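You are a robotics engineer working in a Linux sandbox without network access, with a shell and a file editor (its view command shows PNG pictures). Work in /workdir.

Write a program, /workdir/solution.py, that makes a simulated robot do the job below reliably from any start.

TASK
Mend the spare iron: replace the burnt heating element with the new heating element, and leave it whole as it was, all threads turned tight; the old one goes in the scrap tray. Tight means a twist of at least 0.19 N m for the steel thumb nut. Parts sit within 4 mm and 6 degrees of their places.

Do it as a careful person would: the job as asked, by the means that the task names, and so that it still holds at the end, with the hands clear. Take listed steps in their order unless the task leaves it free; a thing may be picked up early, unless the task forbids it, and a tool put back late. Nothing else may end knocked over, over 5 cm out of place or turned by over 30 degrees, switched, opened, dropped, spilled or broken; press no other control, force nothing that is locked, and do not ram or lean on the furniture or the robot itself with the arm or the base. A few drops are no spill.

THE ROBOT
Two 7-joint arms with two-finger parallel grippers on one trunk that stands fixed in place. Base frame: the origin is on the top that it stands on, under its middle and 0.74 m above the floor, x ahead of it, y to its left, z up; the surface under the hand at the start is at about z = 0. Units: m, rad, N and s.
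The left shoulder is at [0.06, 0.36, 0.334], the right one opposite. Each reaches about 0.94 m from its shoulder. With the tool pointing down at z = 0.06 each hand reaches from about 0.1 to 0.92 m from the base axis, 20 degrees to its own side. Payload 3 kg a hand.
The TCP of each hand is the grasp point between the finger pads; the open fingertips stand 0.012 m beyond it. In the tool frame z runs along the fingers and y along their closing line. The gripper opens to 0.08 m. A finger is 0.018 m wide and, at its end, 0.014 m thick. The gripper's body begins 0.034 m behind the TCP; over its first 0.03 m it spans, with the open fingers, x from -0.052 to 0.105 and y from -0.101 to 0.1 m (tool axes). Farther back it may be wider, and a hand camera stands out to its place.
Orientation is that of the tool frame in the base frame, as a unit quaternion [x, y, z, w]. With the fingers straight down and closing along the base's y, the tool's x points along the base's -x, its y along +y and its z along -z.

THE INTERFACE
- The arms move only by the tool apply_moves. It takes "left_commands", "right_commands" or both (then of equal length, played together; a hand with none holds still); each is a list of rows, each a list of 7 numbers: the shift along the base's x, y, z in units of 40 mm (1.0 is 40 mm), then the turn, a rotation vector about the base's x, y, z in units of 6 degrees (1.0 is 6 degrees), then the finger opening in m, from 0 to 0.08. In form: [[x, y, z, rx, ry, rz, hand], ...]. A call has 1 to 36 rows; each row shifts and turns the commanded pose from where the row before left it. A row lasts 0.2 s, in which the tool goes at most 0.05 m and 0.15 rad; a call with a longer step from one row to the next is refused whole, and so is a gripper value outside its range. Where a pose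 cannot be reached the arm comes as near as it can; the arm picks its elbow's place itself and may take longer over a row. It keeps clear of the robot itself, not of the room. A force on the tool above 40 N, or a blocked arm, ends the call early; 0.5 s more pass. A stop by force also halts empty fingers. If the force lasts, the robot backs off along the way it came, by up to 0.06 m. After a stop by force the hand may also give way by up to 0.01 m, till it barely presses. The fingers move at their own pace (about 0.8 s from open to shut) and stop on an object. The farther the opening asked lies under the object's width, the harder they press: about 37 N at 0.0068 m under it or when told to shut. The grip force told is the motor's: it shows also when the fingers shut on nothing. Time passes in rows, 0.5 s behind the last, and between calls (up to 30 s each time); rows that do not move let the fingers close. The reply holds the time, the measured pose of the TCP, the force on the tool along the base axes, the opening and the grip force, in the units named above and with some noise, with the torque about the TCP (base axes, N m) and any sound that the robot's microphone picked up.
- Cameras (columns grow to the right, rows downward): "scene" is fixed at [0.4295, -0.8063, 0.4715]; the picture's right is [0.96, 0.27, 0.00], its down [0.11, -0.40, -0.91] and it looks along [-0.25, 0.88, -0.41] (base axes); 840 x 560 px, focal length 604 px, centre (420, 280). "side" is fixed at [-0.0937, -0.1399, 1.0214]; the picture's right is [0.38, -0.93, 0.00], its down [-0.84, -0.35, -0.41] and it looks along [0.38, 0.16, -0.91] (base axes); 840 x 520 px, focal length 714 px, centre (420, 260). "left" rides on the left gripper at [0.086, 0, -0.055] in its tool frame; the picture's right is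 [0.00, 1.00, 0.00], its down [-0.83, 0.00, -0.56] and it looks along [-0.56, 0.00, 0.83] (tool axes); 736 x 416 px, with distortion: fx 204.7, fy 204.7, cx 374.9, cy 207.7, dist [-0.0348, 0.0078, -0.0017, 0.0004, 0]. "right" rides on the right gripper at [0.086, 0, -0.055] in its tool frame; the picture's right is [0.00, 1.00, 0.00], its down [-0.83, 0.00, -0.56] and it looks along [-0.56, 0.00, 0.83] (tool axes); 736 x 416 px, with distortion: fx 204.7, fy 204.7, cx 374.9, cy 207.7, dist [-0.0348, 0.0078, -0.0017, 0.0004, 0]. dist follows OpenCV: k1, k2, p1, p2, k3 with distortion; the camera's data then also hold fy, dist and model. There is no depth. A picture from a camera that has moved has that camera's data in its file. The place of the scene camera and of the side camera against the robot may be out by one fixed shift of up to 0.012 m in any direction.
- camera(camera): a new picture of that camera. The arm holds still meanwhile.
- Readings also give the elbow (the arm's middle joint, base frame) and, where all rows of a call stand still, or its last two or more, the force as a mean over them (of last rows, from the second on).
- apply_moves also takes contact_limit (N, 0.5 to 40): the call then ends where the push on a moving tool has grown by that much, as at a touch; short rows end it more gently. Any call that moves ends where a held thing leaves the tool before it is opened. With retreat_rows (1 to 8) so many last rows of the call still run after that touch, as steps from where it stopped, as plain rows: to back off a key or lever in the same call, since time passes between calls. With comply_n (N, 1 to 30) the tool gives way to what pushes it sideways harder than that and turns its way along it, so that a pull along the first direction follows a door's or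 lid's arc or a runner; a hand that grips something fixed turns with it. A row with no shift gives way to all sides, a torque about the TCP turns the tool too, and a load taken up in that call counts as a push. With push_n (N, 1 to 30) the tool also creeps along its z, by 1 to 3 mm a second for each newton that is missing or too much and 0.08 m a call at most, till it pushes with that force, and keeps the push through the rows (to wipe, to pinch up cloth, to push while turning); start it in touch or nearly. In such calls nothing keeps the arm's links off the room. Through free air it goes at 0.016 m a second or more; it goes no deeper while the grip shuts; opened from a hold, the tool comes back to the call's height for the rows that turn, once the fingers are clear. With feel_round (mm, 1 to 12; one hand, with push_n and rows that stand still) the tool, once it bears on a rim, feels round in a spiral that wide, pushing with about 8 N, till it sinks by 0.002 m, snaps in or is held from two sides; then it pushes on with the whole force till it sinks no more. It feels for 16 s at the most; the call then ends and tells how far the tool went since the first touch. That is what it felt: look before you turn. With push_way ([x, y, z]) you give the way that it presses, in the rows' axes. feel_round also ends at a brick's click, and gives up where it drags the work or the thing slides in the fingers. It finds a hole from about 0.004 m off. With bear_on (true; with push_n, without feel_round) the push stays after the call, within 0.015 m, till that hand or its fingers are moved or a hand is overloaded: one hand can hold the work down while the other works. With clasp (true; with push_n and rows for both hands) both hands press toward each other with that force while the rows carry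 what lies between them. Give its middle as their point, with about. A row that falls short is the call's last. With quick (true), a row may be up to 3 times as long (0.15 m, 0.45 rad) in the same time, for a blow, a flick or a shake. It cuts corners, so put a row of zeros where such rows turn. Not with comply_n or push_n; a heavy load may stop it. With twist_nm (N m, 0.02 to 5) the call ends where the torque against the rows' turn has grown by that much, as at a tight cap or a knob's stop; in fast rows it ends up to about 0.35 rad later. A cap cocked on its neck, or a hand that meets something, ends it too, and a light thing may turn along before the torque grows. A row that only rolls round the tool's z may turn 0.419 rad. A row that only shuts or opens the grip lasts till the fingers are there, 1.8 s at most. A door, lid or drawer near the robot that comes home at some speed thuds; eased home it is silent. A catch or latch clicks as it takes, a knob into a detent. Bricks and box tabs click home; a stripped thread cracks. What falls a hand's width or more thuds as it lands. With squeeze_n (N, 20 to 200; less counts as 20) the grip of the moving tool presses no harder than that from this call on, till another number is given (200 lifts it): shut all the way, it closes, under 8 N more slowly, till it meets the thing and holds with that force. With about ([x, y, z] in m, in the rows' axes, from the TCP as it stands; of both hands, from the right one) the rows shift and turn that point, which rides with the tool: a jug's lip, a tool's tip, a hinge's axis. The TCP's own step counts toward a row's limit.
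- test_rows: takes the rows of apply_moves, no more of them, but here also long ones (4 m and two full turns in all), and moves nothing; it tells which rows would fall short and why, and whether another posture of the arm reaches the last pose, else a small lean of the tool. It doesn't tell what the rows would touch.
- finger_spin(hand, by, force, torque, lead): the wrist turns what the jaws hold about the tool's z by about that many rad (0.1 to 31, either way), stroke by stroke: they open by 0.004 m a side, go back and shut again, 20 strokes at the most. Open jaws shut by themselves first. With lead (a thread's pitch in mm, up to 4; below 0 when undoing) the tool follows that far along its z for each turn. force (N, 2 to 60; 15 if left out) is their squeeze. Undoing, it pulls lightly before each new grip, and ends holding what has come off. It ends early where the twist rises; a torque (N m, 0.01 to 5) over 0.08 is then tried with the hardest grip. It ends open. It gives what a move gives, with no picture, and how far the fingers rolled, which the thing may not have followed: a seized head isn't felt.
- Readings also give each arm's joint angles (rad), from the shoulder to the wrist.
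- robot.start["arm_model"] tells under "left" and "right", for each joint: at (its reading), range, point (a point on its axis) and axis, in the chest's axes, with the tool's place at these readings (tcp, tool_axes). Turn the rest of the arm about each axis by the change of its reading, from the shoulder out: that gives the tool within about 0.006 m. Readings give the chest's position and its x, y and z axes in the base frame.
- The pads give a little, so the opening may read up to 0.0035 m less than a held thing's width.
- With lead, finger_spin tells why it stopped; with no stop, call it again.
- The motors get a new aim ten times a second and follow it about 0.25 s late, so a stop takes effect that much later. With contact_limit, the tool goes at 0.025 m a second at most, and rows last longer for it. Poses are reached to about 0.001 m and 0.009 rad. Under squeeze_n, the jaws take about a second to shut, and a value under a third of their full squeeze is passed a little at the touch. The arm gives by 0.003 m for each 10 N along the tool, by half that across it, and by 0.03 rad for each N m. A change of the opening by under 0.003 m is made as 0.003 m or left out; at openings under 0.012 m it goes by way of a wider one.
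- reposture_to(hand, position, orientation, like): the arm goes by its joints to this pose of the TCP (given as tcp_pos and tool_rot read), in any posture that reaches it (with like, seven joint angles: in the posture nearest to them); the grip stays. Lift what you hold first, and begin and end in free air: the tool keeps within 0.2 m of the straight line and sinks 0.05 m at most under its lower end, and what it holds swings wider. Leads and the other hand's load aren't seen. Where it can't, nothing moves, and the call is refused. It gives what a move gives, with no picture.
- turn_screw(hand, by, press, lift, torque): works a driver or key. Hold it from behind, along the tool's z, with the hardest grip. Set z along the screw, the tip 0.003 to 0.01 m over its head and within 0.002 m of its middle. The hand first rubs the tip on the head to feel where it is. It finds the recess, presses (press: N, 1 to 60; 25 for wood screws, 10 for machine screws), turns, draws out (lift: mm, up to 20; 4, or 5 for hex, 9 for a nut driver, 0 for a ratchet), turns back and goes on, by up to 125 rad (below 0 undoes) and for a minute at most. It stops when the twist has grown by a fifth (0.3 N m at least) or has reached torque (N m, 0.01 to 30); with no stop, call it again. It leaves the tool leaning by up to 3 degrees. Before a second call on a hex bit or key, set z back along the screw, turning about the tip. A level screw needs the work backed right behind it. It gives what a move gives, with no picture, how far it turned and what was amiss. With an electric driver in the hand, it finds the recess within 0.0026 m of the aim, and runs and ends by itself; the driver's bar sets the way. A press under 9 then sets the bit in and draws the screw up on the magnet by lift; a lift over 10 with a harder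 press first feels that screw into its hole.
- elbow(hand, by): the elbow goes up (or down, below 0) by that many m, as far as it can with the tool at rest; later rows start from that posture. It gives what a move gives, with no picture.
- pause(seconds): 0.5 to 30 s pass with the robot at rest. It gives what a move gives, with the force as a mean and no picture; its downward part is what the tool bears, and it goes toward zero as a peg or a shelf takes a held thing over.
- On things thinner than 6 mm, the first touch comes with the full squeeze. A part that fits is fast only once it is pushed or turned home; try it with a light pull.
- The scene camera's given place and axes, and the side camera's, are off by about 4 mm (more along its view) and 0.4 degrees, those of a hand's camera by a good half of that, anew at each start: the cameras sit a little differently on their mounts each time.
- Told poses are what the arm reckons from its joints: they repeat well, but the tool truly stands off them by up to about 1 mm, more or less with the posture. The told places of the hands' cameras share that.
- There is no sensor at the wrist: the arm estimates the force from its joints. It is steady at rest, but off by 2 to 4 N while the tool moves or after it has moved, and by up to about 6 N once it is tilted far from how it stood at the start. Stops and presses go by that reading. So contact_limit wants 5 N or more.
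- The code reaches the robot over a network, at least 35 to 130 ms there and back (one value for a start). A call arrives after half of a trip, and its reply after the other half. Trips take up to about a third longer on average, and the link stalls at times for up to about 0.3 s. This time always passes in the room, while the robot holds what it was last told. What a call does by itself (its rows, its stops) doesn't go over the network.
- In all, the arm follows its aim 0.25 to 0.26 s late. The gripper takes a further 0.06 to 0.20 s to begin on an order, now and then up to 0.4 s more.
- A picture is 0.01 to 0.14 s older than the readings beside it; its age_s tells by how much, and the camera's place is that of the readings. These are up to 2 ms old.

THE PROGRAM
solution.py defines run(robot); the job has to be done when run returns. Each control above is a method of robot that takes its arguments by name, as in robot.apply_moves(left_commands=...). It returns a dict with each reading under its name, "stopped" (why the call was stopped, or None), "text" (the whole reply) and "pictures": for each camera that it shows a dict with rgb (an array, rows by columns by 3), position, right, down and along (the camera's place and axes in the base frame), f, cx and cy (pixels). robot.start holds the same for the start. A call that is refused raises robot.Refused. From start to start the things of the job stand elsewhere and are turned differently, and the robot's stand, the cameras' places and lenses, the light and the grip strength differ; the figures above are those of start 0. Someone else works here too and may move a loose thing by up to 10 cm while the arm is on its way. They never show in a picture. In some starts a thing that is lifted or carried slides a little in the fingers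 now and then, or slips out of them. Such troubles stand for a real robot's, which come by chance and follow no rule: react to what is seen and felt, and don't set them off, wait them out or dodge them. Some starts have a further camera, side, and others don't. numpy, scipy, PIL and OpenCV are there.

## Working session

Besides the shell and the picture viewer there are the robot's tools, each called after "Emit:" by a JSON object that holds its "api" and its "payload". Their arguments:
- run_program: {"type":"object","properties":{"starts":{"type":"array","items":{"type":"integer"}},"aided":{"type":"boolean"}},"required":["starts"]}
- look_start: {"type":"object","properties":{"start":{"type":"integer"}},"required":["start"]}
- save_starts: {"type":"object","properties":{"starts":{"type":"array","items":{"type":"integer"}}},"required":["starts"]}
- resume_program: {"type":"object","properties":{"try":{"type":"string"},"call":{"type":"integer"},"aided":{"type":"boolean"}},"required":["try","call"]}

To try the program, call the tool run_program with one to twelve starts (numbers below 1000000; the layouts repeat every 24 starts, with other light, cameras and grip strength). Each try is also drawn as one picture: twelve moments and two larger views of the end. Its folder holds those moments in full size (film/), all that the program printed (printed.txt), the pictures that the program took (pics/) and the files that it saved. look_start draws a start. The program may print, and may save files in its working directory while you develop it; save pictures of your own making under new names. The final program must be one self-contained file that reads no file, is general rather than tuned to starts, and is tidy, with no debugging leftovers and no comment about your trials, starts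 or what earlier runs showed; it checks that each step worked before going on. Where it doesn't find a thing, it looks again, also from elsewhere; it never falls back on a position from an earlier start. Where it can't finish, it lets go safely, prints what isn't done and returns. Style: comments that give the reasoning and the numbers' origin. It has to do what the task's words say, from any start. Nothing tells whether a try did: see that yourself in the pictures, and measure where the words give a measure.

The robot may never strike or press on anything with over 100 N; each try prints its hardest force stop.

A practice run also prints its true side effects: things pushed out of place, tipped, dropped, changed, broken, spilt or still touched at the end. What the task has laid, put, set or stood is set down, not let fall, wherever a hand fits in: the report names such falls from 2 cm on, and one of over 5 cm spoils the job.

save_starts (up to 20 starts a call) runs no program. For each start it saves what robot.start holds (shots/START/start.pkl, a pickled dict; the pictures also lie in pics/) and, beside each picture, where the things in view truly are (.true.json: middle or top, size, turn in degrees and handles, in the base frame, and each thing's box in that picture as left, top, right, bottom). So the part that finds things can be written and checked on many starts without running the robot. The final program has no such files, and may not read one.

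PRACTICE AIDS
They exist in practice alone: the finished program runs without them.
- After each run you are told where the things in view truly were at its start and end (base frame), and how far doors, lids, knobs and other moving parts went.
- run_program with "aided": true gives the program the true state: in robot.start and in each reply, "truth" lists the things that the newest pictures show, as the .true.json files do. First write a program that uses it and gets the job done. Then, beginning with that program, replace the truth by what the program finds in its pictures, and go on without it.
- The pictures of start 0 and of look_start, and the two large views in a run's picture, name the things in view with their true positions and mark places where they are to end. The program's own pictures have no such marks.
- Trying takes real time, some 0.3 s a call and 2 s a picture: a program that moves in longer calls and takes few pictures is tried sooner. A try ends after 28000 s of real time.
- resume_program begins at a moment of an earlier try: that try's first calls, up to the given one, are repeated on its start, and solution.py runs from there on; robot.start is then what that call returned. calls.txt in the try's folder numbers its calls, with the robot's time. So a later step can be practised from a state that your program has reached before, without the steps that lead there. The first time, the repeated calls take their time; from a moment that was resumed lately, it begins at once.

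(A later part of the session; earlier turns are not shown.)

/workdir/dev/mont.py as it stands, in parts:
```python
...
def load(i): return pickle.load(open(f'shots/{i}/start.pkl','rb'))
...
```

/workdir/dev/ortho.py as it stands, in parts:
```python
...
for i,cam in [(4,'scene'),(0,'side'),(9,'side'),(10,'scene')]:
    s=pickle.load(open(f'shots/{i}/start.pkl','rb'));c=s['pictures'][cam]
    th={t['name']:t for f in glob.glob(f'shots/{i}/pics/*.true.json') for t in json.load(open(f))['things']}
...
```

View /workdir/dev/a.jpg

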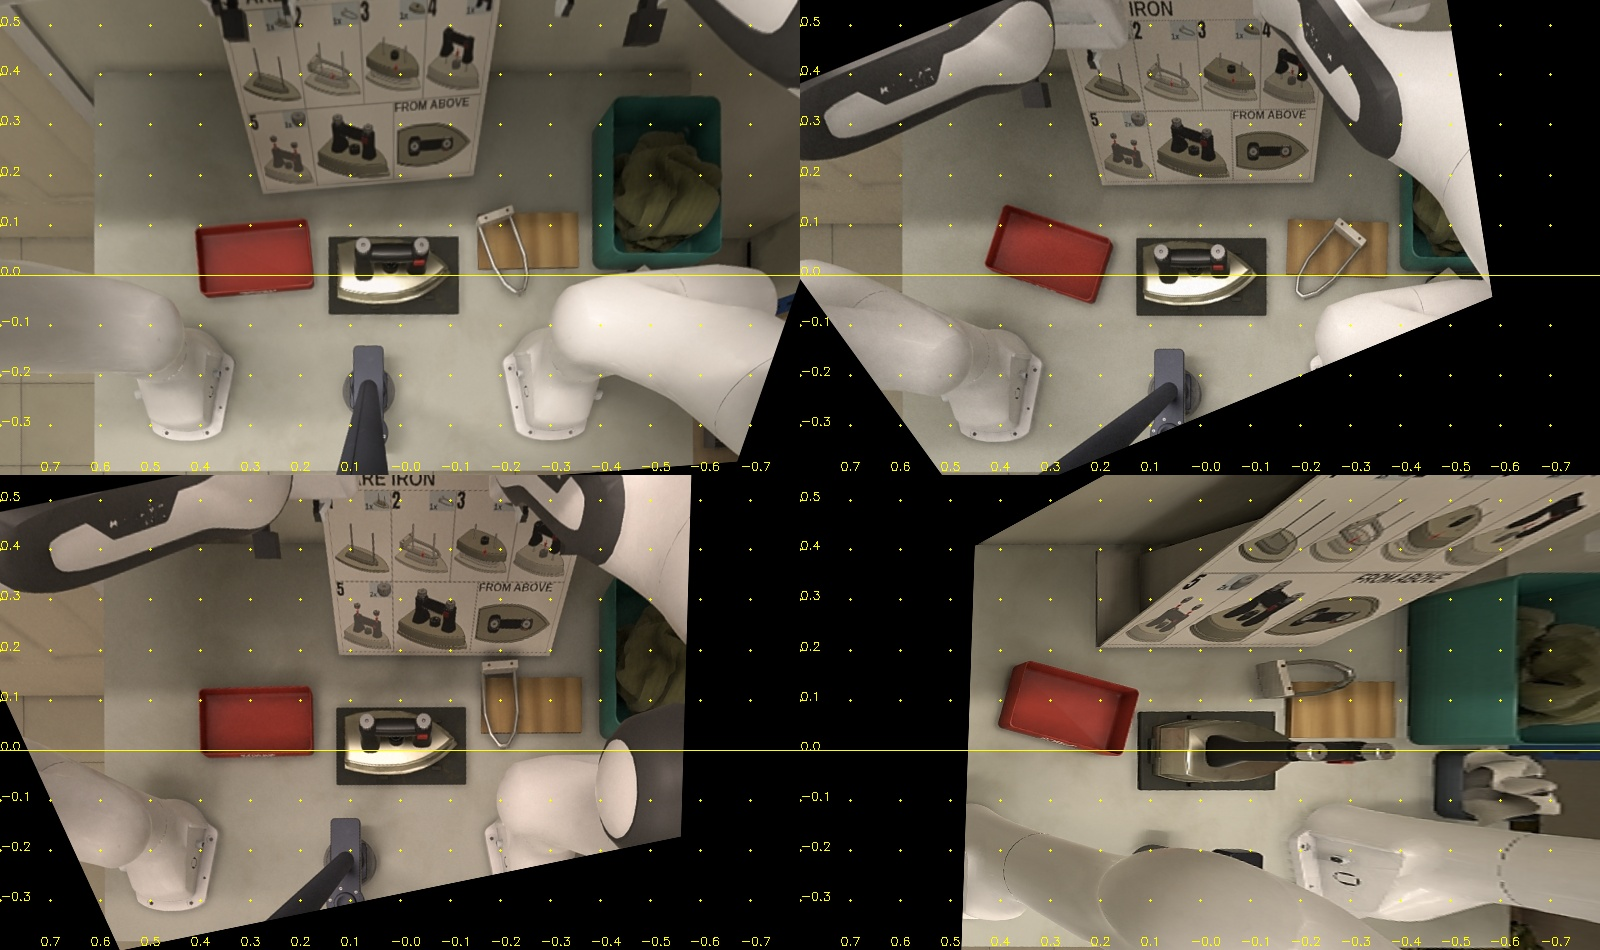

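```bash
cd /workdir
cat > dev/xlib.py <<'E'
import numpy as np, pickle, json
from scipy.spatial.transform import Rotation as Rot
DOWN=Rot.from_quat([0,1,0,0])
Rz=lambda a:Rot.from_euler('z',a,degrees=True)
Ry=lambda a:Rot.from_euler('y',a,degrees=True)
Rx=lambda a:Rot.from_euler('x',a,degrees=True)
class X:
    def __init__(s,robot):
        s.r=robot; s.st=dict(robot.start); s.w={h:(0.08 if s.st[h+'_finger_force']<3 else 0.0) for h in('left','right')}
        for h in s.w:
            if s.st[h+'_finger_force']<3: s.w[h]=min(0.08,s.st[h+'_gripper_width'])
        s.n=0
    def p(s,h): return np.array(s.st[h+'_tcp_pos'])
    def R(s,h): return Rot.from_quat(s.st[h+'_tool_rot'])
    def rep(s,h,r,tag):
        s.st.update(r)
        std=('t:','left_','right_','chest','left joints','right joints','truth','taken')
        ex=[l for l in r['text'].split('\n') if not l.startswith(std)]
        e=(s.R(h)*DOWN.inv()).as_euler('xyz',degrees=True)
        print(f"{tag} t={r['t']} {h[0]} p={r[h+'_tcp_pos']} e={np.round(e,1).tolist()} F={r[h+'_contact_force']} M={r[h+'_moment']} w={r[h+'_gripper_width']} g={r[h+'_finger_force']} q7={r[h+'_joint angles'][6]}",r['stopped'] or '',' | '.join(ex)[:600])
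        return r
    def go(s,h,p=None,R=None,w=None,d=None,step=0.035,hold=0,**k):
        p0=s.p(h);R0=s.R(h)
        if w is not None: s.w[h]=w
        d=np.array(d,float) if d is not None else (np.array(p)-p0 if p is not None else np.zeros(3))
        rv=(R*R0.inv()).as_rotvec() if R is not None else np.zeros(3)
        n=int(max(np.linalg.norm(d)/step,np.linalg.norm(rv)/0.13))+1
        row=list(d/n/0.04)+list(np.degrees(rv)/n/6)+[s.w[h]]
        rows=[row]*n+[[0]*6+[s.w[h]]]*hold
        while rows:
            r=s.r.apply_moves(**{h+'_commands':rows[:36]},**k); rows=rows[36:]
            s.rep(h,r,'go')
            if r['stopped']: break
        return r
    def shot(s,h,tag=''):
        r=s.r.camera(camera=h); s.st.update(r); s.n+=1
        keep={k:v for k,v in r.items() if k not in('text',)}
        pickle.dump(keep,open(f'shot_{tag or s.n}.pkl','wb'))
        return r
    def truth(s,*names):
        for t in s.st.get('truth',[]):
            if any(n in t['name'] for n in names): print('   T',t['name'],t.get('centre'),t.get('size'),t.get('yaw'),t.get('tilt'),t.get('foot_top_z'),{k:v for k,v in t.items() if k not in('name','centre','size','yaw','tilt','foot_top_z','box')})
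    def spin(s,h,**k):
        return s.rep(h,s.r.finger_spin(hand=h,**k),'spin')
E
cat > dev/mk.sh <<'E'
cat /workdir/dev/xlib.py "$1" > /workdir/solution.py
E
cat > dev/e1.py <<'E'
def run(robot):
    x=X(robot); L='left'
    print(type(robot.start['truth']), str(robot.start['truth'])[:300])
    x.go('right',[0.40,-0.42,0.38],DOWN)
    x.go(L,[0.235,0.008,0.25],DOWN,w=0.05); x.shot(L,'a')
    x.go(L,[0.235,0.008,0.17],DOWN); x.go(L,d=[0,0,0]);x.go(L,d=[0,0,0]); x.go(L,[0.235,0.008,0.17],DOWN);x.shot(L,'b')
    x.go(L,[0.235,0.008,0.141],DOWN,contact_limit=8); x.shot(L,'c')
    for i in range(4):
        r=x.spin(L,by=-20,lead=-1.0,torque=0.6); x.shot(L,f'd{i}'); x.truth('nut','sole')
        if r['left_finger_force']>3: break
    print(r['text'])
E
sh dev/mk.sh dev/e1.py
```

```text
(no output)
```

Emit:
{"api": "run_program", "payload": {"starts": [0], "aided": true}}

```text
start 0: the program ran to its end; ended at 191 s after 16 calls; force stops 0; side effects: si nut0 is still touched; picture: runs/004_start0/film.png
truly, at the start (base frame, m): heating element middle [0.257, -0.294, 0.019], turned 140.0 degrees; iron cover middle [0.235, -0.047, 0.044], turned -90.0 degrees; iron handle middle [0.235, -0.041, 0.089], turned -90.0 degrees; steel thumb nut middle [0.235, 0.008, 0.134], turned -90.0 degrees; steel thumb nut middle [0.235, -0.09, 0.134], turned -90.0 degrees; scrap top [0.274, 0.247, 0.004], turned -108.0 degrees; spare iron leaflet middle [0.516, -0.062, 0.133], turned -89.0 degrees; spare part board middle [0.291, -0.321, 0.004], turned -92.0 degrees; scrap tray middle [0.274, 0.247, 0.015], turned -108.0 degrees; spare iron sole middle [0.235, -0.05, 0.074], turned -90.0 degrees; repair mat middle [0.235, -0.05, 0.008], turned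 -90.0 degrees
truly, at the end (base frame, m): heating element middle [0.257, -0.294, 0.019], turned 140.0 degrees; iron cover middle [0.235, -0.047, 0.044], turned -90.0 degrees; iron handle middle [0.235, -0.041, 0.089], turned -90.0 degrees; steel thumb nut middle [0.235, 0.008, 0.145], turned -54.0 degrees; steel thumb nut middle [0.235, -0.09, 0.134], turned -90.0 degrees; scrap top [0.274, 0.247, 0.004], turned -108.0 degrees; spare iron sole middle [0.235, -0.05, 0.074], turned -90.0 degrees; repair mat middle [0.235, -0.05, 0.008], turned -90.0 degrees; scrap tray middle [0.274, 0.247, 0.015], turned -108.0 degrees; spare iron leaflet middle [0.516, -0.062, 0.133], turned -89.0 degrees; olive t-shirt middle [0.373, -0.546, 0.049], its own corners (two of the hem, then the upper outer ends) [[0.39, -0.625, 0.006], [0.361, -0.53, 0.005], [0.481, -0.617, 0.017], [0.317, -0.61, 0.005]], the middle of its top edge [0.41, -0.463, 0.011], 11% lying open; spare part board middle [0.291, -0.321, 0.004], turned -92.0 degrees; tee tub middle [0.39, -0.545, 0.04], turned -90.0 degrees; pressing cloth middle [0.168, -0.563, 0.023], its own corners [[0.121, -0.641, 0.026], [0.22, -0.636, 0.01], [0.213, -0.489, 0.03], [0.079, -0.504, 0.029]], 31% lying open
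q7=0.99  
go t=7.6 l p=[0.2349, 0.008, 0.17] e=[0.0, 0.0, 0.0] F=[0.4, -0.4, 0.1] M=[-0.11, -0.11, 0.01] w=0.0499 g=0.1 q7=0.99  
go t=9.4 l p=[0.2351, 0.0077, 0.1412] e=[0.0, 0.0, 0.0] F=[0.4, -1.0, 1.3] M=[-0.09, 0.05, -0.11] w=0.0499 g=0.0 q7=1.045  
spin t=84.1 l p=[0.2347, 0.0081, 0.1438] e=[-0.4, -0.5, 40.6] F=[-0.3, 0.8, -0.6] M=[-0.23, -0.06, -0.36] w=0.0397 g=0.0 q7=1.737  fingers rolled: -16.406 | strokes: 6
   T steel thumb nut [0.235, 0.008, 0.137] [0.026, 0.025, 0.017] 129.0 0 [0.128, 0.145] {}
   T steel thumb nut [0.235, -0.09, 0.134] [0.026, 0.025, 0.017] -90.0 0 [0.126, 0.143] {}
   T spare iron sole [0.235, -0.05, 0.074] [0.222, 0.12, 0.133] -90.0 0 [0.008, 0.141] {}
spin t=146.0 l p=[0.2344, 0.0079, 0.1459] e=[0.2, -0.5, 41.0] F=[-0.8, -0.5, 0.4] M=[-0.2, -0.14, -0.18] w=0.0405 g=0.0 q7=1.738  fingers rolled: -12.566 | strokes: 5
   T steel thumb nut [0.235, 0.008, 0.139] [0.026, 0.025, 0.017] 128.0 0 [0.13, 0.147] {}
   T steel thumb nut [0.235, -0.09, 0.134] [0.026, 0.025, 0.017] -90.0 0 [0.126, 0.143] {}
   T spare iron sole [0.235, -0.05, 0.074] [0.222, 0.12, 0.133] -90.0 0 [0.008, 0.141] {}
spin t=191.1 l p=[0.2344, 0.008, 0.1523] e=[0.2, -0.7, 40.7] F=[-0.3, -0.4, -0.8] M=[-0.29, 0.06, -0.13] w=0.0254 g=17.3 q7=1.723 it has come off its thread and is still held fingers rolled: -9.425 | strokes: 4 | stopped: it has come off its thread and is still held
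   T steel thumb nut [0.235, 0.008, 0.145] [0.026, 0.025, 0.017] -54.0 0 [0.137, 0.154] {}
   T steel thumb nut [0.235, -0.09, 0.134] [0.026, 0.025, 0.017] -90.0 0 [0.126, 0.143] {}
   T spare iron sole [0.235, -0.05, 0.074] [0.222, 0.12, 0.133] -90.0 0 [0.008, 0.141] {}
t: 191.1
left_tcp_pos: [0.2344, 0.008, 0.1523]
left_tool_rot: [-0.348, 0.938, 0.004, 0.005]
left_contact_force: [-0.3, -0.4, -0.8]
left_moment: [-0.29, 0.06, -0.13]
left_gripper_width: 0.0254
left_finger_force: 17.3
left_joint angles: [0.464, -0.131, 0.681, 2.742, 0.147, 0.513, 1.723]
left_elbow: [0.0569, 0.3039, 0.656]
right_tcp_pos: [0.3993, -0.4196, 0.3797]
right_tool_rot: [0.0, 1.0, 0.0, 0.0]
right_contact_force: [-2.7, 1.5, -1.0]
right_moment: [-0.23, -0.16, 0.1]
right_gripper_width: 0.08
right_finger_force: 0.0
right_joint angles: [-0.009, -0.684, -0.14, 2.574, -0.093, 1.248, -0.089]
right_elbow: [-0.0759, -0.3699, 0.631]
chest position: [-0.0001, 0.0001, 0.334]
chest axes: [[1.0, 0.0, 0.0], [0.0, 1.0, 0.0], [0.0, 0.0, 1.0]]
fingers rolled: -9.425
strokes: 4
stopped: it has come off its thread and is still held
```

```bash
cd /workdir; head -12 runs/004_start0/printed.txt | cut -c1-330; ls runs/004_start0; cat runs/004_start0/calls.txt | tr '\n' ';'
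```

```text
<class 'list'> [{'name': 'heating element', 'centre': [0.257, -0.294, 0.019], 'size': [0.166, 0.076, 0.026], 'yaw': 140.0, 'tilt': 0, 'foot_top_z': [0.006, 0.032]}, {'name': 'iron cover', 'centre': [0.235, -0.047, 0.044], 'size': [0.21, 0.109, 0.052], 'yaw': -90.0, 'tilt': 0, 'foot_top_z': [0.018, 0.07]}, {'name':
go t=1.8 r p=[0.3993, -0.4205, 0.3796] e=[0.2, -0.0, 0.1] F=[-2.4, 1.4, -0.8] M=[-0.21, -0.16, 0.11] w=0.08 g=0.1 q7=-0.091  
go t=3.8 l p=[0.2348, 0.008, 0.2501] e=[0.1, -0.1, -0.0] F=[0.1, 0.4, 0.1] M=[-0.29, 0.04, -0.12] w=0.0499 g=0.1 q7=0.939  
go t=5.1 l p=[0.235, 0.0077, 0.1698] e=[0.0, 0.0, 0.0] F=[0.5, -0.3, 0.2] M=[-0.1, -0.1, -0.01] w=0.0499 g=0.0 q7=0.991  
go t=6.0 l p=[0.2349, 0.008, 0.17] e=[0.0, 0.0, 0.0] F=[0.4, -0.3, 0.2] M=[-0.11, -0.09, 0.01] w=0.0499 g=0.2 q7=0.99  
go t=6.8 l p=[0.2349, 0.008, 0.17] e=[0.0, 0.0, 0.0] F=[0.3, -0.4, 0.2] M=[-0.1, -0.12, 0.01] w=0.0499 g=0.1 q7=0.99  
go t=7.6 l p=[0.2349, 0.008, 0.17] e=[0.0, 0.0, 0.0] F=[0.4, -0.4, 0.1] M=[-0.11, -0.11, 0.01] w=0.0499 g=0.1 q7=0.99  
go t=9.4 l p=[0.2351, 0.0077, 0.1412] e=[0.0, 0.0, 0.0] F=[0.4, -1.0, 1.3] M=[-0.09, 0.05, -0.11] w=0.0499 g=0.0 q7=1.045  
spin t=84.1 l p=[0.2347, 0.0081, 0.1438] e=[-0.4, -0.5, 40.6] F=[-0.3, 0.8, -0.6] M=[-0.23, -0.06, -0.36] w=0.0397 g=0.0 q7=1.737  fingers rolled: -16.406 | strokes: 6
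   T steel thumb nut [0.235, 0.008, 0.137] [0.026, 0.025, 0.017] 129.0 0 [0.128, 0.145] {}
   T steel thumb nut [0.235, -0.09, 0.134] [0.026, 0.025, 0.017] -90.0 0 [0.126, 0.143] {}
   T spare iron sole [0.235, -0.05, 0.074] [0.222, 0.12, 0.133] -90.0 0 [0.008, 0.141] {}
calls.txt
film
film.png
pics
printed.txt
shot_a.pkl
shot_b.pkl
shot_c.pkl
shot_d0.pkl
shot_d1.pkl
shot_d2.pkl
solution.py
1 1.8 s apply_moves;2 3.8 s apply_moves;3 3.9 s camera;4 5.1 s apply_moves;5 6.0 s apply_moves;6 6.8 s apply_moves;7 7.6 s apply_moves;8 7.7 s camera;9 9.4 s apply_moves;10 9.5 s camera;11 84.1 s finger_spin;12 84.2 s camera;13 146.0 s finger_spin;14 146.1 s camera;15 191.1 s finger_spin;16 191.2 s camera;
```

```bash
cd /workdir
cat > dev/e2.py <<'E'
def run(robot):
    x=X(robot); L='left'
    x.go(L,d=[0,0,0.03],step=0.01); x.shot(L,'n0up'); x.truth('nut')
    x.go(L,[0.235,0.008,0.22],DOWN); x.shot(L,'n0up2')
    x.go(L,[0.40,0.42,0.22]); x.go(L,[0.45,0.48,0.04]); x.shot(L,'n0low')
    x.go(L,d=[0,0,-0.03],contact_limit=6); x.go(L,w=0.05); x.go(L,d=[0,0,0.04]); x.shot(L,'n0park'); x.truth('nut')
    x.go(L,[0.40,0.42,0.22]); x.shot(L,'n0park2')
    x.go(L,[0.235,-0.09,0.22]); x.go(L,[0.235,-0.09,0.17]); x.go(L,[0.235,-0.09,0.141],contact_limit=8)
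    for i in range(4):
        r=x.spin(L,by=-31,lead=-1.0,torque=0.6)
        if r['left_finger_force']>3: break
    x.w[L]=0.0
    x.go(L,d=[0,0,0.03],step=0.01)
    x.go(L,[0.235,-0.09,0.22],DOWN)
    x.go(L,[0.40,0.42,0.22]); x.go(L,[0.51,0.48,0.04])
    x.go(L,d=[0,0,-0.03],contact_limit=6); x.go(L,w=0.05); x.go(L,d=[0,0,0.04]); x.shot(L,'n1park'); x.truth('nut')
    x.go(L,[0.40,0.42,0.22],w=0.08)
    x.go(L,[0.235,-0.04,0.22]); x.go(L,[0.235,-0.04,0.17]); x.shot(L,'h0')
    x.go(L,[0.235,-0.04,0.17],Rz(-90)*DOWN); x.shot(L,'h1')
    x.go(L,[0.235,-0.04,0.17],Rz(-180)*DOWN); x.shot(L,'h2')
    x.go(L,[0.235,-0.04,0.17],Rz(-90)*DOWN)
    x.go(L,[0.235,-0.04,0.114],contact_limit=8); x.shot(L,'h3')
E
sh dev/mk.sh dev/e2.py
```

```text
(no output)
```

Emit:
{"api": "resume_program", "payload": {"try": "runs/004_start0", "call": 16, "aided": true}}

```text
start 0: the program ran to its end; ended at 441 s after 38 calls; force stops 0; side effects: none; picture: runs/005_start0/film.png
truly, at the start (base frame, m): heating element middle [0.257, -0.294, 0.019], turned 140.0 degrees; iron cover middle [0.235, -0.047, 0.044], turned -90.0 degrees; iron handle middle [0.235, -0.041, 0.089], turned -90.0 degrees; steel thumb nut middle [0.235, 0.008, 0.134], turned -90.0 degrees; steel thumb nut middle [0.235, -0.09, 0.134], turned -90.0 degrees; scrap top [0.274, 0.247, 0.004], turned -108.0 degrees; spare iron leaflet middle [0.516, -0.062, 0.133], turned -89.0 degrees; spare part board middle [0.291, -0.321, 0.004], turned -92.0 degrees; scrap tray middle [0.274, 0.247, 0.015], turned -108.0 degrees; spare iron sole middle [0.235, -0.05, 0.074], turned -90.0 degrees; repair mat middle [0.235, -0.05, 0.008], turned -90.0 degrees
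truly, at the end (base frame, m): heating element middle [0.257, -0.294, 0.019], turned 140.0 degrees; iron cover middle [0.235, -0.047, 0.044], turned -90.0 degrees; iron handle middle [0.235, -0.041, 0.089], turned -90.0 degrees; steel thumb nut middle [0.451, 0.48, 0.009], turned -95.0 degrees; steel thumb nut middle [0.511, 0.479, 0.009], turned 72.0 degrees; scrap top [0.274, 0.247, 0.004], turned -108.0 degrees; spare iron sole middle [0.235, -0.05, 0.074], turned -90.0 degrees; repair mat middle [0.235, -0.05, 0.008], turned -90.0 degrees; spare iron leaflet middle [0.516, -0.062, 0.133], turned -89.0 degrees; spare part board middle [0.291, -0.321, 0.004], turned -92.0 degrees; scrap tray middle [0.274, 0.247, 0.015], turned -108.0 degrees; olive t-shirt middle [0.373, -0.546, 0.049], its own corners (two of the hem, then the upper outer ends) [[0.39, -0.625, 0.006], [0.361, -0.53, 0.005], [0.481, -0.617, 0.017], [0.317, -0.61, 0.005]], the middle of its top edge [0.41, -0.463, 0.011], 11% lying open; tee tub middle [0.39, -0.545, 0.04], turned -90.0 degrees; pressing cloth middle [0.168, -0.563, 0.023], its own corners [[0.121, -0.641, 0.026], [0.22, -0.636, 0.01], [0.213, -0.489, 0.03], [0.079, -0.504, 0.029]], 31% lying open
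truly, parts that move: door lever turns from 0 (shut) to 40 (open) degrees: -0 at the start, -0 to -0 on the way, -0 at the end
.0] F=[-0.1, 0.2, 0.0] M=[-0.3, -0.01, -0.15] w=0.0245 g=18.7 q7=1.642 it has come off its thread and is still held fingers rolled: -9.25 | strokes: 4 | stopped: it has come off its thread and is still held
go t=409.9 l p=[0.235, -0.0894, 0.1802] e=[-0.0, -0.8, 20.0] F=[-0.1, 0.2, -0.6] M=[-0.37, 0.06, -0.08] w=0.0243 g=36.4 q7=1.597  
go t=411.1 l p=[0.2351, -0.0904, 0.221] e=[-0.0, -0.1, 0.2] F=[-0.6, 0.1, -0.4] M=[-0.23, -0.05, -0.17] w=0.0243 g=35.8 q7=1.19  
go t=415.0 l p=[0.3993, 0.4203, 0.219] e=[0.1, -0.1, 0.2] F=[0.0, -1.5, 0.3] M=[-0.03, 0.0, -0.15] w=0.0243 g=36.8 q7=0.007  
go t=417.1 l p=[0.5105, 0.4791, 0.0393] e=[0.0, 0.0, 0.2] F=[-1.4, 0.1, 0.3] M=[-0.21, -0.19, -0.09] w=0.0243 g=36.4 q7=-0.548  
go t=419.1 l p=[0.5104, 0.4791, 0.0135] e=[-0.0, -0.1, 0.2] F=[0.7, -0.4, 2.1] M=[-0.17, 0.13, -0.1] w=0.0243 g=36.4 q7=-0.586 stopped in row 1 (left hand): the force on the tool changed by as much as was asked; the commanded pose now lies on the row's line, as far along as the tool got stopped in row 1 (left hand): the force on the tool changed by as much as was asked; the commanded pose now lies on the row's line, as far along as the tool got
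go t=420.1 l p=[0.5104, 0.4791, 0.0135] e=[-0.0, -0.1, 0.2] F=[0.6, -0.1, 2.0] M=[-0.16, 0.12, -0.09] w=0.0502 g=0.1 q7=-0.586  
go t=421.1 l p=[0.5105, 0.4798, 0.0543] e=[-0.0, -0.1, 0.2] F=[-0.3, -0.3, -0.5] M=[-0.24, -0.05, -0.21] w=0.0502 g=0.0 q7=-0.52  
   T steel thumb nut [0.451, 0.48, 0.009] [0.026, 0.025, 0.017] -95.0 0 [0.0, 0.017] {}
   T steel thumb nut [0.511, 0.479, 0.009] [0.026, 0.025, 0.017] 72.0 0 [0.0, 0.017] {}
go t=423.0 l p=[0.3993, 0.4194, 0.219] e=[0.1, -0.3, 0.2] F=[-0.9, 1.0, 0.2] M=[-0.22, -0.25, -0.07] w=0.08 g=0.0 q7=0.026  
go t=426.7 l p=[0.2354, -0.0399, 0.2204] e=[0.2, -0.1, 0.2] F=[0.1, 0.0, -0.6] M=[-0.08, 0.06, -0.07] w=0.08 g=0.1 q7=1.089  
go t=427.7 l p=[0.236, -0.0397, 0.1703] e=[0.1, -0.1, 0.2] F=[-0.6, -0.8, 1.4] M=[-0.16, -0.08, -0.01] w=0.08 g=0.0 q7=1.138  
go t=431.1 l p=[0.2344, -0.0401, 0.17] e=[-0.1, 0.1, -90.2] F=[0.7, -0.4, 0.8] M=[-0.17, 0.01, -0.04] w=0.08 g=0.1 q7=-0.44  
go t=434.4 l p=[0.2341, -0.0399, 0.1699] e=[0.2, -0.1, 179.7] F=[0.5, -0.6, 0.5] M=[-0.32, 0.05, -0.09] w=0.08 g=0.1 q7=-2.012  
go t=437.7 l p=[0.2357, -0.0395, 0.17] e=[-0.1, 0.2, -89.5] F=[-0.4, -0.3, 0.6] M=[-0.18, -0.05, -0.13] w=0.08 g=0.1 q7=-0.429  
go t=440.6 l p=[0.2351, -0.0402, 0.1136] e=[-0.1, 0.2, -89.8] F=[-1.7, -1.0, 2.0] M=[-0.13, -0.1, -0.11] w=0.08 g=0.1 q7=-0.326
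```

```bash
cd /workdir; cat > dev/v.py <<'E'
#!/usr/bin/env python3
# v.py run tag[:x0,y0,x1,y1] ... [-s scale] [-c cols]  -> dev/a.jpg
import sys,pickle,cv2,numpy as np,glob
a=sys.argv[1:];sc=1;cols=2;crop=None
for f in('-s','-c','-b'):
    if f in a:
        i=a.index(f);v=a[i+1];del a[i:i+2]
        if f=='-s':sc=float(v)
        elif f=='-c':cols=int(v)
        else:crop=list(map(int,v.split(',')))
d=sorted(glob.glob(f'/workdir/runs/{a[0]}*'))[0];ims=[]
for t in a[1:]:
    cr=crop
    if ':' in t: t,c=t.split(':');cr=list(map(int,c.split(',')))
    if t[0].isdigit() and len(t)==3: im=cv2.imread(glob.glob(f'{d}/pics/{t}_*.png')[0])
    else: im=list(pickle.load(open(f'{d}/shot_{t}.pkl','rb'))['pictures'].values())[0]['rgb'][:,:,::-1].copy()
    if cr: im=im[cr[1]:cr[3],cr[0]:cr[2]]
    im=cv2.resize(im,None,fx=sc,fy=sc,interpolation=cv2.INTER_CUBIC);cv2.putText(im,t,(3,14),0,0.5,(0,255,255));ims.append(im)
H=max(i.shape[0] for i in ims);W=max(i.shape[1] for i in ims)
ims=[np.pad(i,((0,H-i.shape[0]),(0,W-i.shape[1]),(0,0))) for i in ims]
while len(ims)%cols: ims.append(ims[0]*0)
cv2.imwrite('/workdir/dev/a.jpg',np.vstack([np.hstack(ims[r:r+cols]) for r in range(0,len(ims),cols)]),[1,92])
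E
sed -i "s/' | '.join(ex)\[:600\]/' | '.join(l for l in ex if not (r['stopped'] and r['stopped'] in l))[:400]/; s/r\['stopped'\] or ''/(r['stopped'] or '')[:90]/" dev/xlib.py
grep -E "^spin|stopped" runs/005_start0/printed.txt | cut -c1-260; python3 dev/v.py 005 n0up n0up2 n1park h0 h1 h2 h3 n0park2 -b 130,60,610,380 -s 1.1 -c 3
```

```text
go t=202.0 l p=[0.4501, 0.4799, 0.0151] e=[-0.1, 0.0, 0.5] F=[-0.1, 0.8, -0.9] M=[-0.32, 0.08, -0.06] w=0.0251 g=35.7 q7=-0.572 stopped in row 1 (left hand): the force on the tool changed by as much as was asked; the commanded pose now lies on the row's line, 
spin t=288.5 l p=[0.2352, -0.0897, 0.1424] e=[0.0, 0.2, 20.3] F=[-0.5, -0.2, -0.2] M=[-0.35, -0.12, -0.19] w=0.0405 g=0.0 q7=1.632  fingers rolled: -16.057 | strokes: 6
spin t=363.3 l p=[0.2352, -0.0897, 0.1444] e=[-0.5, -0.5, 30.2] F=[0.0, 0.3, 0.2] M=[-0.33, 0.01, -0.1] w=0.0386 g=0.0 q7=1.819  fingers rolled: -15.882 | strokes: 6
spin t=408.5 l p=[0.2348, -0.0897, 0.1506] e=[-0.0, -0.8, 20.0] F=[-0.1, 0.2, 0.0] M=[-0.3, -0.01, -0.15] w=0.0245 g=18.7 q7=1.642 it has come off its thread and is still held fingers rolled: -9.25 | strokes: 4 | stopped: it has come off its thread and is stil
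go t=419.1 l p=[0.5104, 0.4791, 0.0135] e=[-0.0, -0.1, 0.2] F=[0.7, -0.4, 2.1] M=[-0.17, 0.13, -0.1] w=0.0243 g=36.4 q7=-0.586 stopped in row 1 (left hand): the force on the tool changed by as much as was asked; the commanded pose now lies on the row's line, a
```

View /workdir/dev/a.jpg

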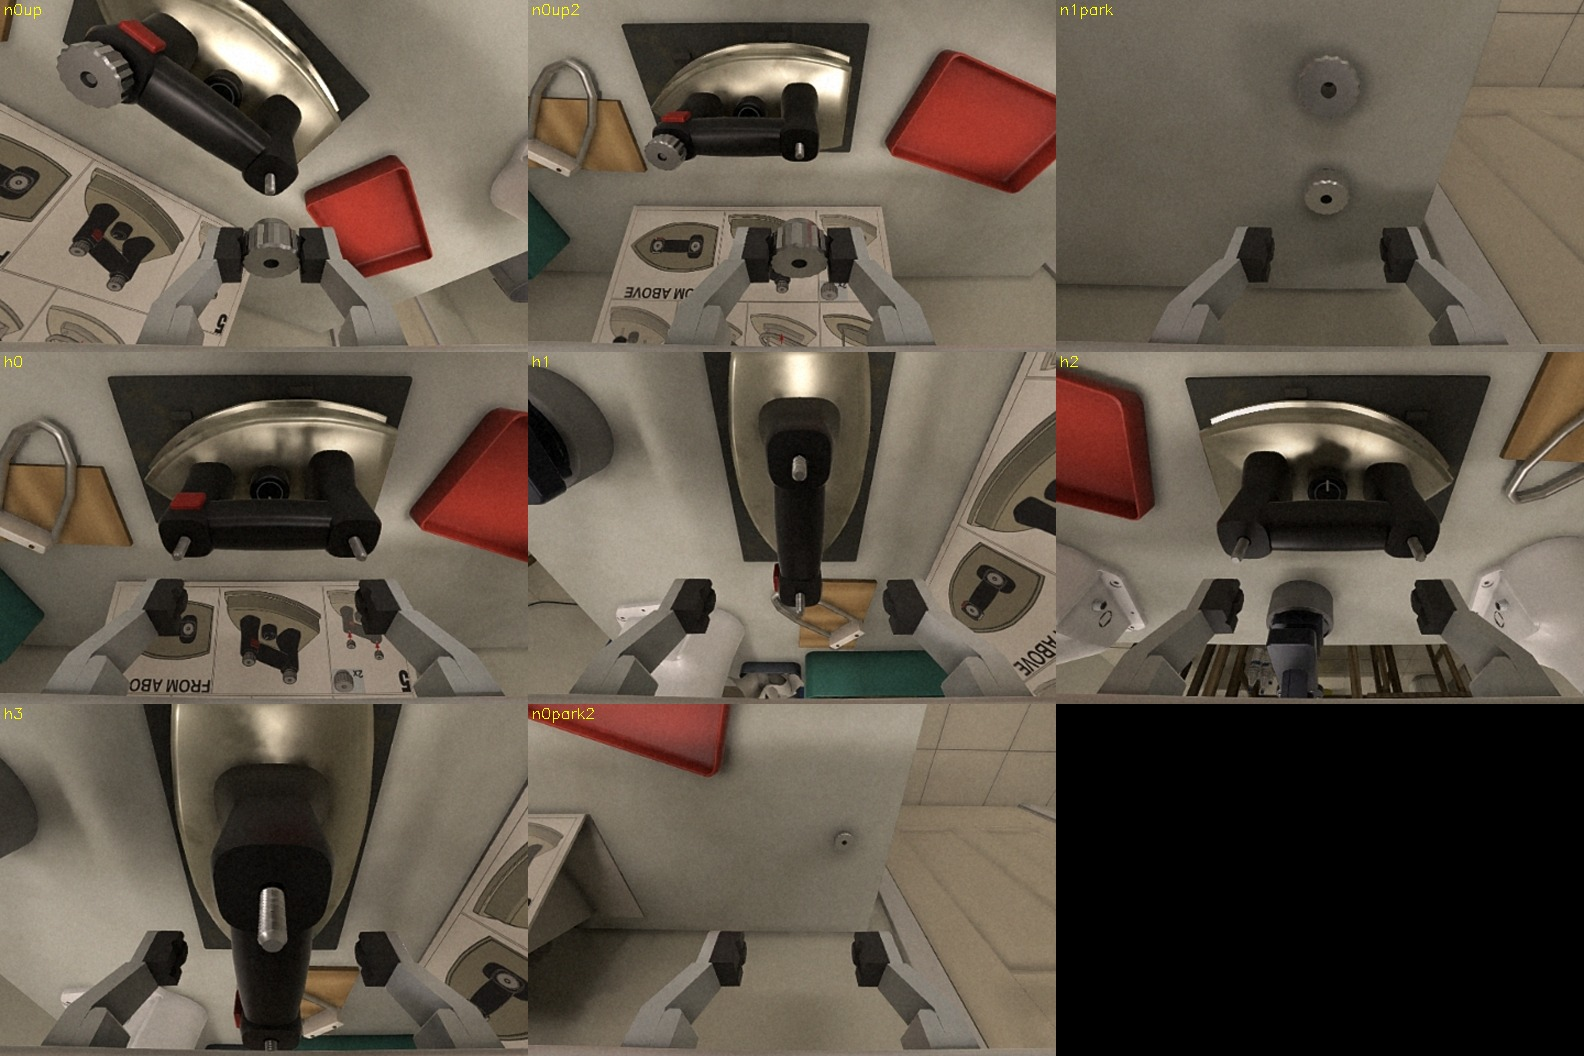

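```bash
cd /workdir
tail -3 runs/005_start0/calls.txt
cat > dev/e3.py <<'E'
def run(robot):
    x=X(robot); L='left'; Q=Rz(-90)*DOWN
    x.go(L,w=0.0); x.shot(L,'hg')
    x.go(L,d=[0,0,0.02],step=0.005,hold=3); x.go(L,d=[0,0,0.09],step=0.015,hold=3); x.shot(L,'hup'); x.truth('handle','cover','sole')
    x.go(L,[0.35,0.2,0.25]);x.go(L,[0.53,0.37,0.25]); x.go(L,[0.53,0.37,0.08]); x.shot(L,'hlow')
    x.go(L,d=[0,0,-0.03],contact_limit=6); x.go(L,w=0.08); x.go(L,d=[0,0,0.06]); x.shot(L,'hpark'); x.truth('handle')
    x.go(L,[0.5,0.37,0.13],DOWN); x.shot(L,'hpark2')
    x.go(L,[0.4,0.25,0.22]); x.go(L,[0.235,-0.04,0.2]); x.go(L,[0.235,-0.04,0.16]);x.shot(L,'c0')
    x.go(L,[0.235,-0.04,0.16],Q); x.shot(L,'c1')
    x.go(L,[0.235,-0.04,0.16],Rz(-180)*DOWN); x.shot(L,'c2')
    x.go(L,[0.235,-0.04,0.16],Q)
    x.go(L,[0.235,-0.04,0.16],DOWN)
    x.go(L,[0.235,-0.04,0.115],contact_limit=8); x.shot(L,'c3')
E
sh dev/mk.sh dev/e3.py
```

```text
52 437.7 s apply_moves
53 440.6 s apply_moves
54 440.6 s camera
```

Emit:
{"api": "resume_program", "payload": {"try": "runs/005_start0", "call": 54, "aided": true}}

```text
start 0: the program ran to its end; ended at 478 s after 27 calls; force stops 0; side effects: si sole is still touched; picture: runs/006_start0/film.png
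truly, at the start (base frame, m): heating element middle [0.257, -0.294, 0.019], turned 140.0 degrees; iron cover middle [0.235, -0.047, 0.044], turned -90.0 degrees; iron handle middle [0.235, -0.041, 0.089], turned -90.0 degrees; steel thumb nut middle [0.235, 0.008, 0.134], turned -90.0 degrees; steel thumb nut middle [0.235, -0.09, 0.134], turned -90.0 degrees; scrap top [0.274, 0.247, 0.004], turned -108.0 degrees; spare iron leaflet middle [0.516, -0.062, 0.133], turned -89.0 degrees; spare part board middle [0.291, -0.321, 0.004], turned -92.0 degrees; scrap tray middle [0.274, 0.247, 0.015], turned -108.0 degrees; spare iron sole middle [0.235, -0.05, 0.074], turned -90.0 degrees; repair mat middle [0.235, -0.05, 0.008], turned -90.0 degrees
truly, at the end (base frame, m): heating element middle [0.257, -0.294, 0.019], turned 140.0 degrees; iron cover middle [0.235, -0.047, 0.044], turned -90.0 degrees; iron handle middle [0.526, 0.132, 0.039], turned 103.0 degrees; steel thumb nut middle [0.451, 0.48, 0.009], turned -95.0 degrees; steel thumb nut middle [0.511, 0.479, 0.009], turned 72.0 degrees; scrap top [0.274, 0.247, 0.004], turned -108.0 degrees; spare iron sole middle [0.235, -0.05, 0.074], turned -90.0 degrees; repair mat middle [0.235, -0.05, 0.007], turned -90.0 degrees; spare iron leaflet middle [0.517, -0.065, 0.133], turned -89.0 degrees; spare part board middle [0.291, -0.321, 0.004], turned -92.0 degrees; scrap tray middle [0.274, 0.247, 0.015], turned -108.0 degrees; olive t-shirt middle [0.373, -0.546, 0.049], its own corners (two of the hem, then the upper outer ends) [[0.39, -0.625, 0.006], [0.361, -0.53, 0.005], [0.481, -0.617, 0.017], [0.317, -0.61, 0.005]], the middle of its top edge [0.41, -0.463, 0.011], 11% lying open; tee tub middle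 [0.39, -0.545, 0.04], turned -90.0 degrees; pressing cloth middle [0.168, -0.563, 0.023], its own corners [[0.121, -0.641, 0.026], [0.22, -0.636, 0.01], [0.213, -0.489, 0.03], [0.079, -0.504, 0.029]], 31% lying open
truly, parts that move: door lever turns from 0 (shut) to 40 (open) degrees: -0 at the start, -0 to -0 on the way, -0 at the end
.2, 0.7] M=[-0.3, -0.14, -0.04] w=0.08 g=0.1 q7=-1.494  the left forearm leant on something, up to 8 N | heard: thud | hardest press of base, trunk or arm so far: 86 N | stops so far: 3
go t=457.3 l p=[0.502, 0.3494, 0.2824] e=[0.1, -0.4, -90.2] F=[0.9, -0.7, -0.1] M=[-0.2, 0.06, -0.19] w=0.08 g=0.2 q7=-1.464  hardest press of base, trunk or arm so far: 86 N | stops so far: 3
   T iron handle [0.526, 0.132, 0.039] [0.135, 0.055, 0.074] 103.0 178 [0.0, 0.078] {}
go t=459.4 l p=[0.5012, 0.3577, 0.2175] e=[-0.2, -0.4, -51.2] F=[-0.9, 1.0, -0.1] M=[-0.35, -0.08, 0.0] w=0.08 g=0.1 q7=-0.846 stopped in row 7 (left hand): the arm was blocked; the commanded pose is now the measured  the left forearm leant on something, up to 23 N | hardest press of base, trunk or arm so far: 86 N | stops so far: 4
go t=461.1 l p=[0.4, 0.2499, 0.2202] e=[-0.0, -0.3, -51.4] F=[-0.4, 0.5, -0.2] M=[-0.36, -0.02, -0.07] w=0.08 g=0.0 q7=-0.541  the left forearm leant on something, up to 9 N | hardest press of base, trunk or arm so far: 86 N | stops so far: 4
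go t=463.7 l p=[0.2347, -0.0409, 0.1995] e=[-0.0, -0.3, -51.3] F=[0.3, 0.2, -0.1] M=[-0.3, 0.09, -0.09] w=0.08 g=0.1 q7=0.204  hardest press of base, trunk or arm so far: 86 N | stops so far: 4
go t=464.7 l p=[0.2351, -0.0396, 0.1599] e=[-0.2, -0.4, -51.4] F=[-0.6, -0.8, 2.3] M=[-0.17, -0.11, -0.03] w=0.08 g=0.1 q7=0.246  hardest press of base, trunk or arm so far: 86 N | stops so far: 4
go t=466.6 l p=[0.2354, -0.0394, 0.1602] e=[-0.3, 0.2, -90.2] F=[-0.4, -0.3, 0.5] M=[-0.25, 0.02, -0.03] w=0.08 g=0.1 q7=-0.433  hardest press of base, trunk or arm so far: 86 N | stops so far: 4
go t=470.0 l p=[0.2356, -0.0393, 0.1598] e=[0.2, 0.0, -180.0] F=[-1.0, -1.5, 0.6] M=[-0.04, -0.08, -0.04] w=0.08 g=0.1 q7=-1.997  hardest press of base, trunk or arm so far: 86 N | stops so far: 4
go t=473.3 l p=[0.2356, -0.0408, 0.1608] e=[0.2, 0.1, -89.9] F=[-0.5, 0.0, 0.5] M=[-0.39, -0.08, -0.19] w=0.08 g=0.0 q7=-0.414  hardest press of base, trunk or arm so far: 86 N | stops so far: 4
go t=476.5 l p=[0.2351, -0.0401, 0.1592] e=[-0.1, -0.3, 0.3] F=[-0.7, -1.0, -0.1] M=[-0.1, -0.07, -0.06] w=0.08 g=0.0 q7=1.164  hardest press of base, trunk or arm so far: 86 N | stops so far: 4
go t=477.7 l p=[0.2348, -0.0395, 0.1529] e=[-0.0, -0.3, 0.2] F=[0.0, -1.4, 2.0] M=[0.02, 0.02, -0.01] w=0.08 g=0.1 q7=1.173 stopped in row 1 (left hand): the force on the tool changed by as much as was asked; the c hardest press of base, trunk or arm so far: 86 N | stops so far: 4
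```

```bash
cd /workdir; head -12 runs/006_start0/printed.txt | cut -c1-400
```

```text
go t=442.1 l p=[0.2349, -0.0401, 0.1138] e=[-0.1, 0.2, -89.8] F=[-1.9, -0.8, 2.3] M=[-0.16, -0.12, -0.11] w=0.0301 g=36.5 q7=-0.328  
go t=444.4 l p=[0.2347, -0.0405, 0.134] e=[-0.1, 0.2, -89.8] F=[-0.1, 1.1, -1.8] M=[-0.29, 0.0, -0.1] w=0.0301 g=36.9 q7=-0.37  
go t=447.0 l p=[0.2342, -0.0405, 0.2243] e=[-0.1, 0.2, -89.8] F=[-0.6, 0.1, -1.6] M=[-0.31, -0.14, -0.13] w=0.0301 g=36.3 q7=-0.468  
   T iron cover [0.235, -0.047, 0.044] [0.21, 0.109, 0.052] -90.0 0 [0.018, 0.07] {}
   T iron handle [0.235, -0.041, 0.199] [0.135, 0.055, 0.074] -90.0 0 [0.163, 0.236] {}
   T spare iron sole [0.235, -0.05, 0.075] [0.222, 0.12, 0.133] -90.0 0 [0.008, 0.141] {}
go t=449.5 l p=[0.3507, 0.2003, 0.2495] e=[-0.1, 0.2, -89.8] F=[-0.8, -1.0, -1.3] M=[-0.07, -0.04, -0.02] w=0.0301 g=37.3 q7=-1.025  
go t=452.6 l p=[0.4996, 0.3481, 0.2414] e=[-0.4, -0.2, -90.3] F=[0.6, -0.1, -1.0] M=[-0.23, 0.08, -0.08] w=0.0301 g=37.0 q7=-1.475 stopped in row 8 (left hand): the arm was blocked (forearm on something outside); the comm the left forearm leant on something, up to 104 N | hardest press of base, trunk or arm so far: 86 N | stops so far: 1
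go t=453.5 l p=[0.5023, 0.3495, 0.2261] e=[-0.4, -0.2, -90.3] F=[-0.3, -0.6, -0.9] M=[-0.14, -0.03, -0.1] w=0.0301 g=37.2 q7=-1.491 stopped in row 2 (left hand): the arm was blocked (forearm on something outside); the comm the left forearm leant on something, up to 53 N | hardest press of base, trunk or arm so far: 86 N | stops so far: 2
go t=455.1 l p=[0.5021, 0.349, 0.2214] e=[0.0, -0.3, -90.2] F=[-0.2, -0.5, -0.9] M=[-0.26, -0.09, -0.05] w=0.0301 g=37.0 q7=-1.494 stopped in row 1 (left hand): the arm was blocked (forearm on something outside); the comm the left forearm leant on something, up to 72 N | hardest press of base, trunk or arm so far: 86 N | stops so far: 3
go t=456.3 l p=[0.5022, 0.349, 0.2215] e=[0.0, -0.3, -90.2] F=[-0.3, -0.2, 0.7] M=[-0.3, -0.14, -0.04] w=0.08 g=0.1 q7=-1.494  the left forearm leant on something, up to 8 N | heard: thud | hardest press of base, trunk or arm so far: 86 N | stops so far: 3
go t=457.3 l p=[0.502, 0.3494, 0.2824] e=[0.1, -0.4, -90.2] F=[0.9, -0.7, -0.1] M=[-0.2, 0.06, -0.19] w=0.08 g=0.2 q7=-1.464  hardest press of base, trunk or arm so far: 86 N | stops so far: 3
```

View /workdir/runs/006_start0/film.png

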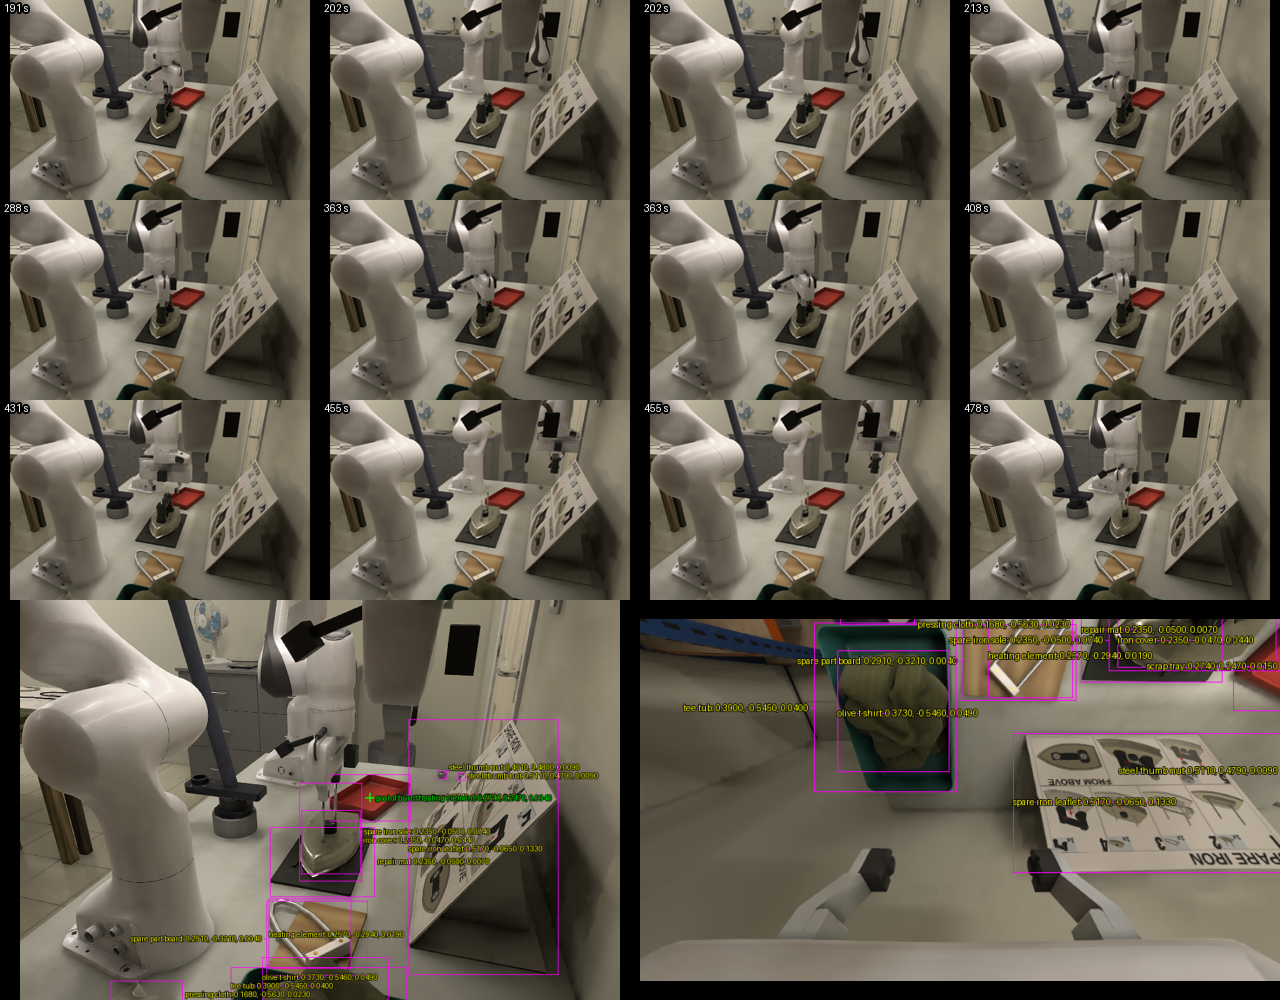

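```bash
cd /workdir; python3 dev/v.py 005 n0park2 >/dev/null; cat > dev/shelf.py <<'E'
import pickle,cv2,numpy as np
ims=[]
for i in [3,5,6,11,10,0]:
    s=pickle.load(open(f'shots/{i}/start.pkl','rb'));im=s['pictures']['side']['rgb'][:300,:,::-1].copy()
    for x in range(0,840,100): cv2.putText(im,str(x),(x,295),0,0.4,(0,255,255)); 
    for x in range(0,840,50):
        for y in range(0,300,50): cv2.circle(im,(x,y),1,(0,255,255),-1)
    cv2.putText(im,str(i),(400,25),0,0.9,(0,0,255),2);ims.append(im)
cv2.imwrite('dev/a.jpg',np.vstack([np.hstack(ims[k:k+2]) for k in(0,2,4)]))
E
python3 dev/shelf.py; python3 -c "
import pickle
for t in ['hlow','hpark2']:
    r=pickle.load(open(f'runs/006_start0/shot_{t}.pkl','rb'));print(r['left_joint angles'],r['left_elbow'],r['left_tcp_pos'])
for t in ['n0low','n0park2','n1park']:
    r=pickle.load(open(f'runs/005_start0/shot_{t}.pkl','rb'));print(r['left_joint angles'],r['left_elbow'],r['left_tcp_pos'])
"
```

```text
Traceback (most recent call last):
  File "<string>", line 4, in <module>
    r=pickle.load(open(f'runs/006_start0/shot_{t}.pkl','rb'));print(r['left_joint angles'],r['left_elbow'],r['left_tcp_pos'])
                                                                    ~^^^^^^^^^^^^^^^^^^^^^
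KeyError: 'left_joint angles'
```

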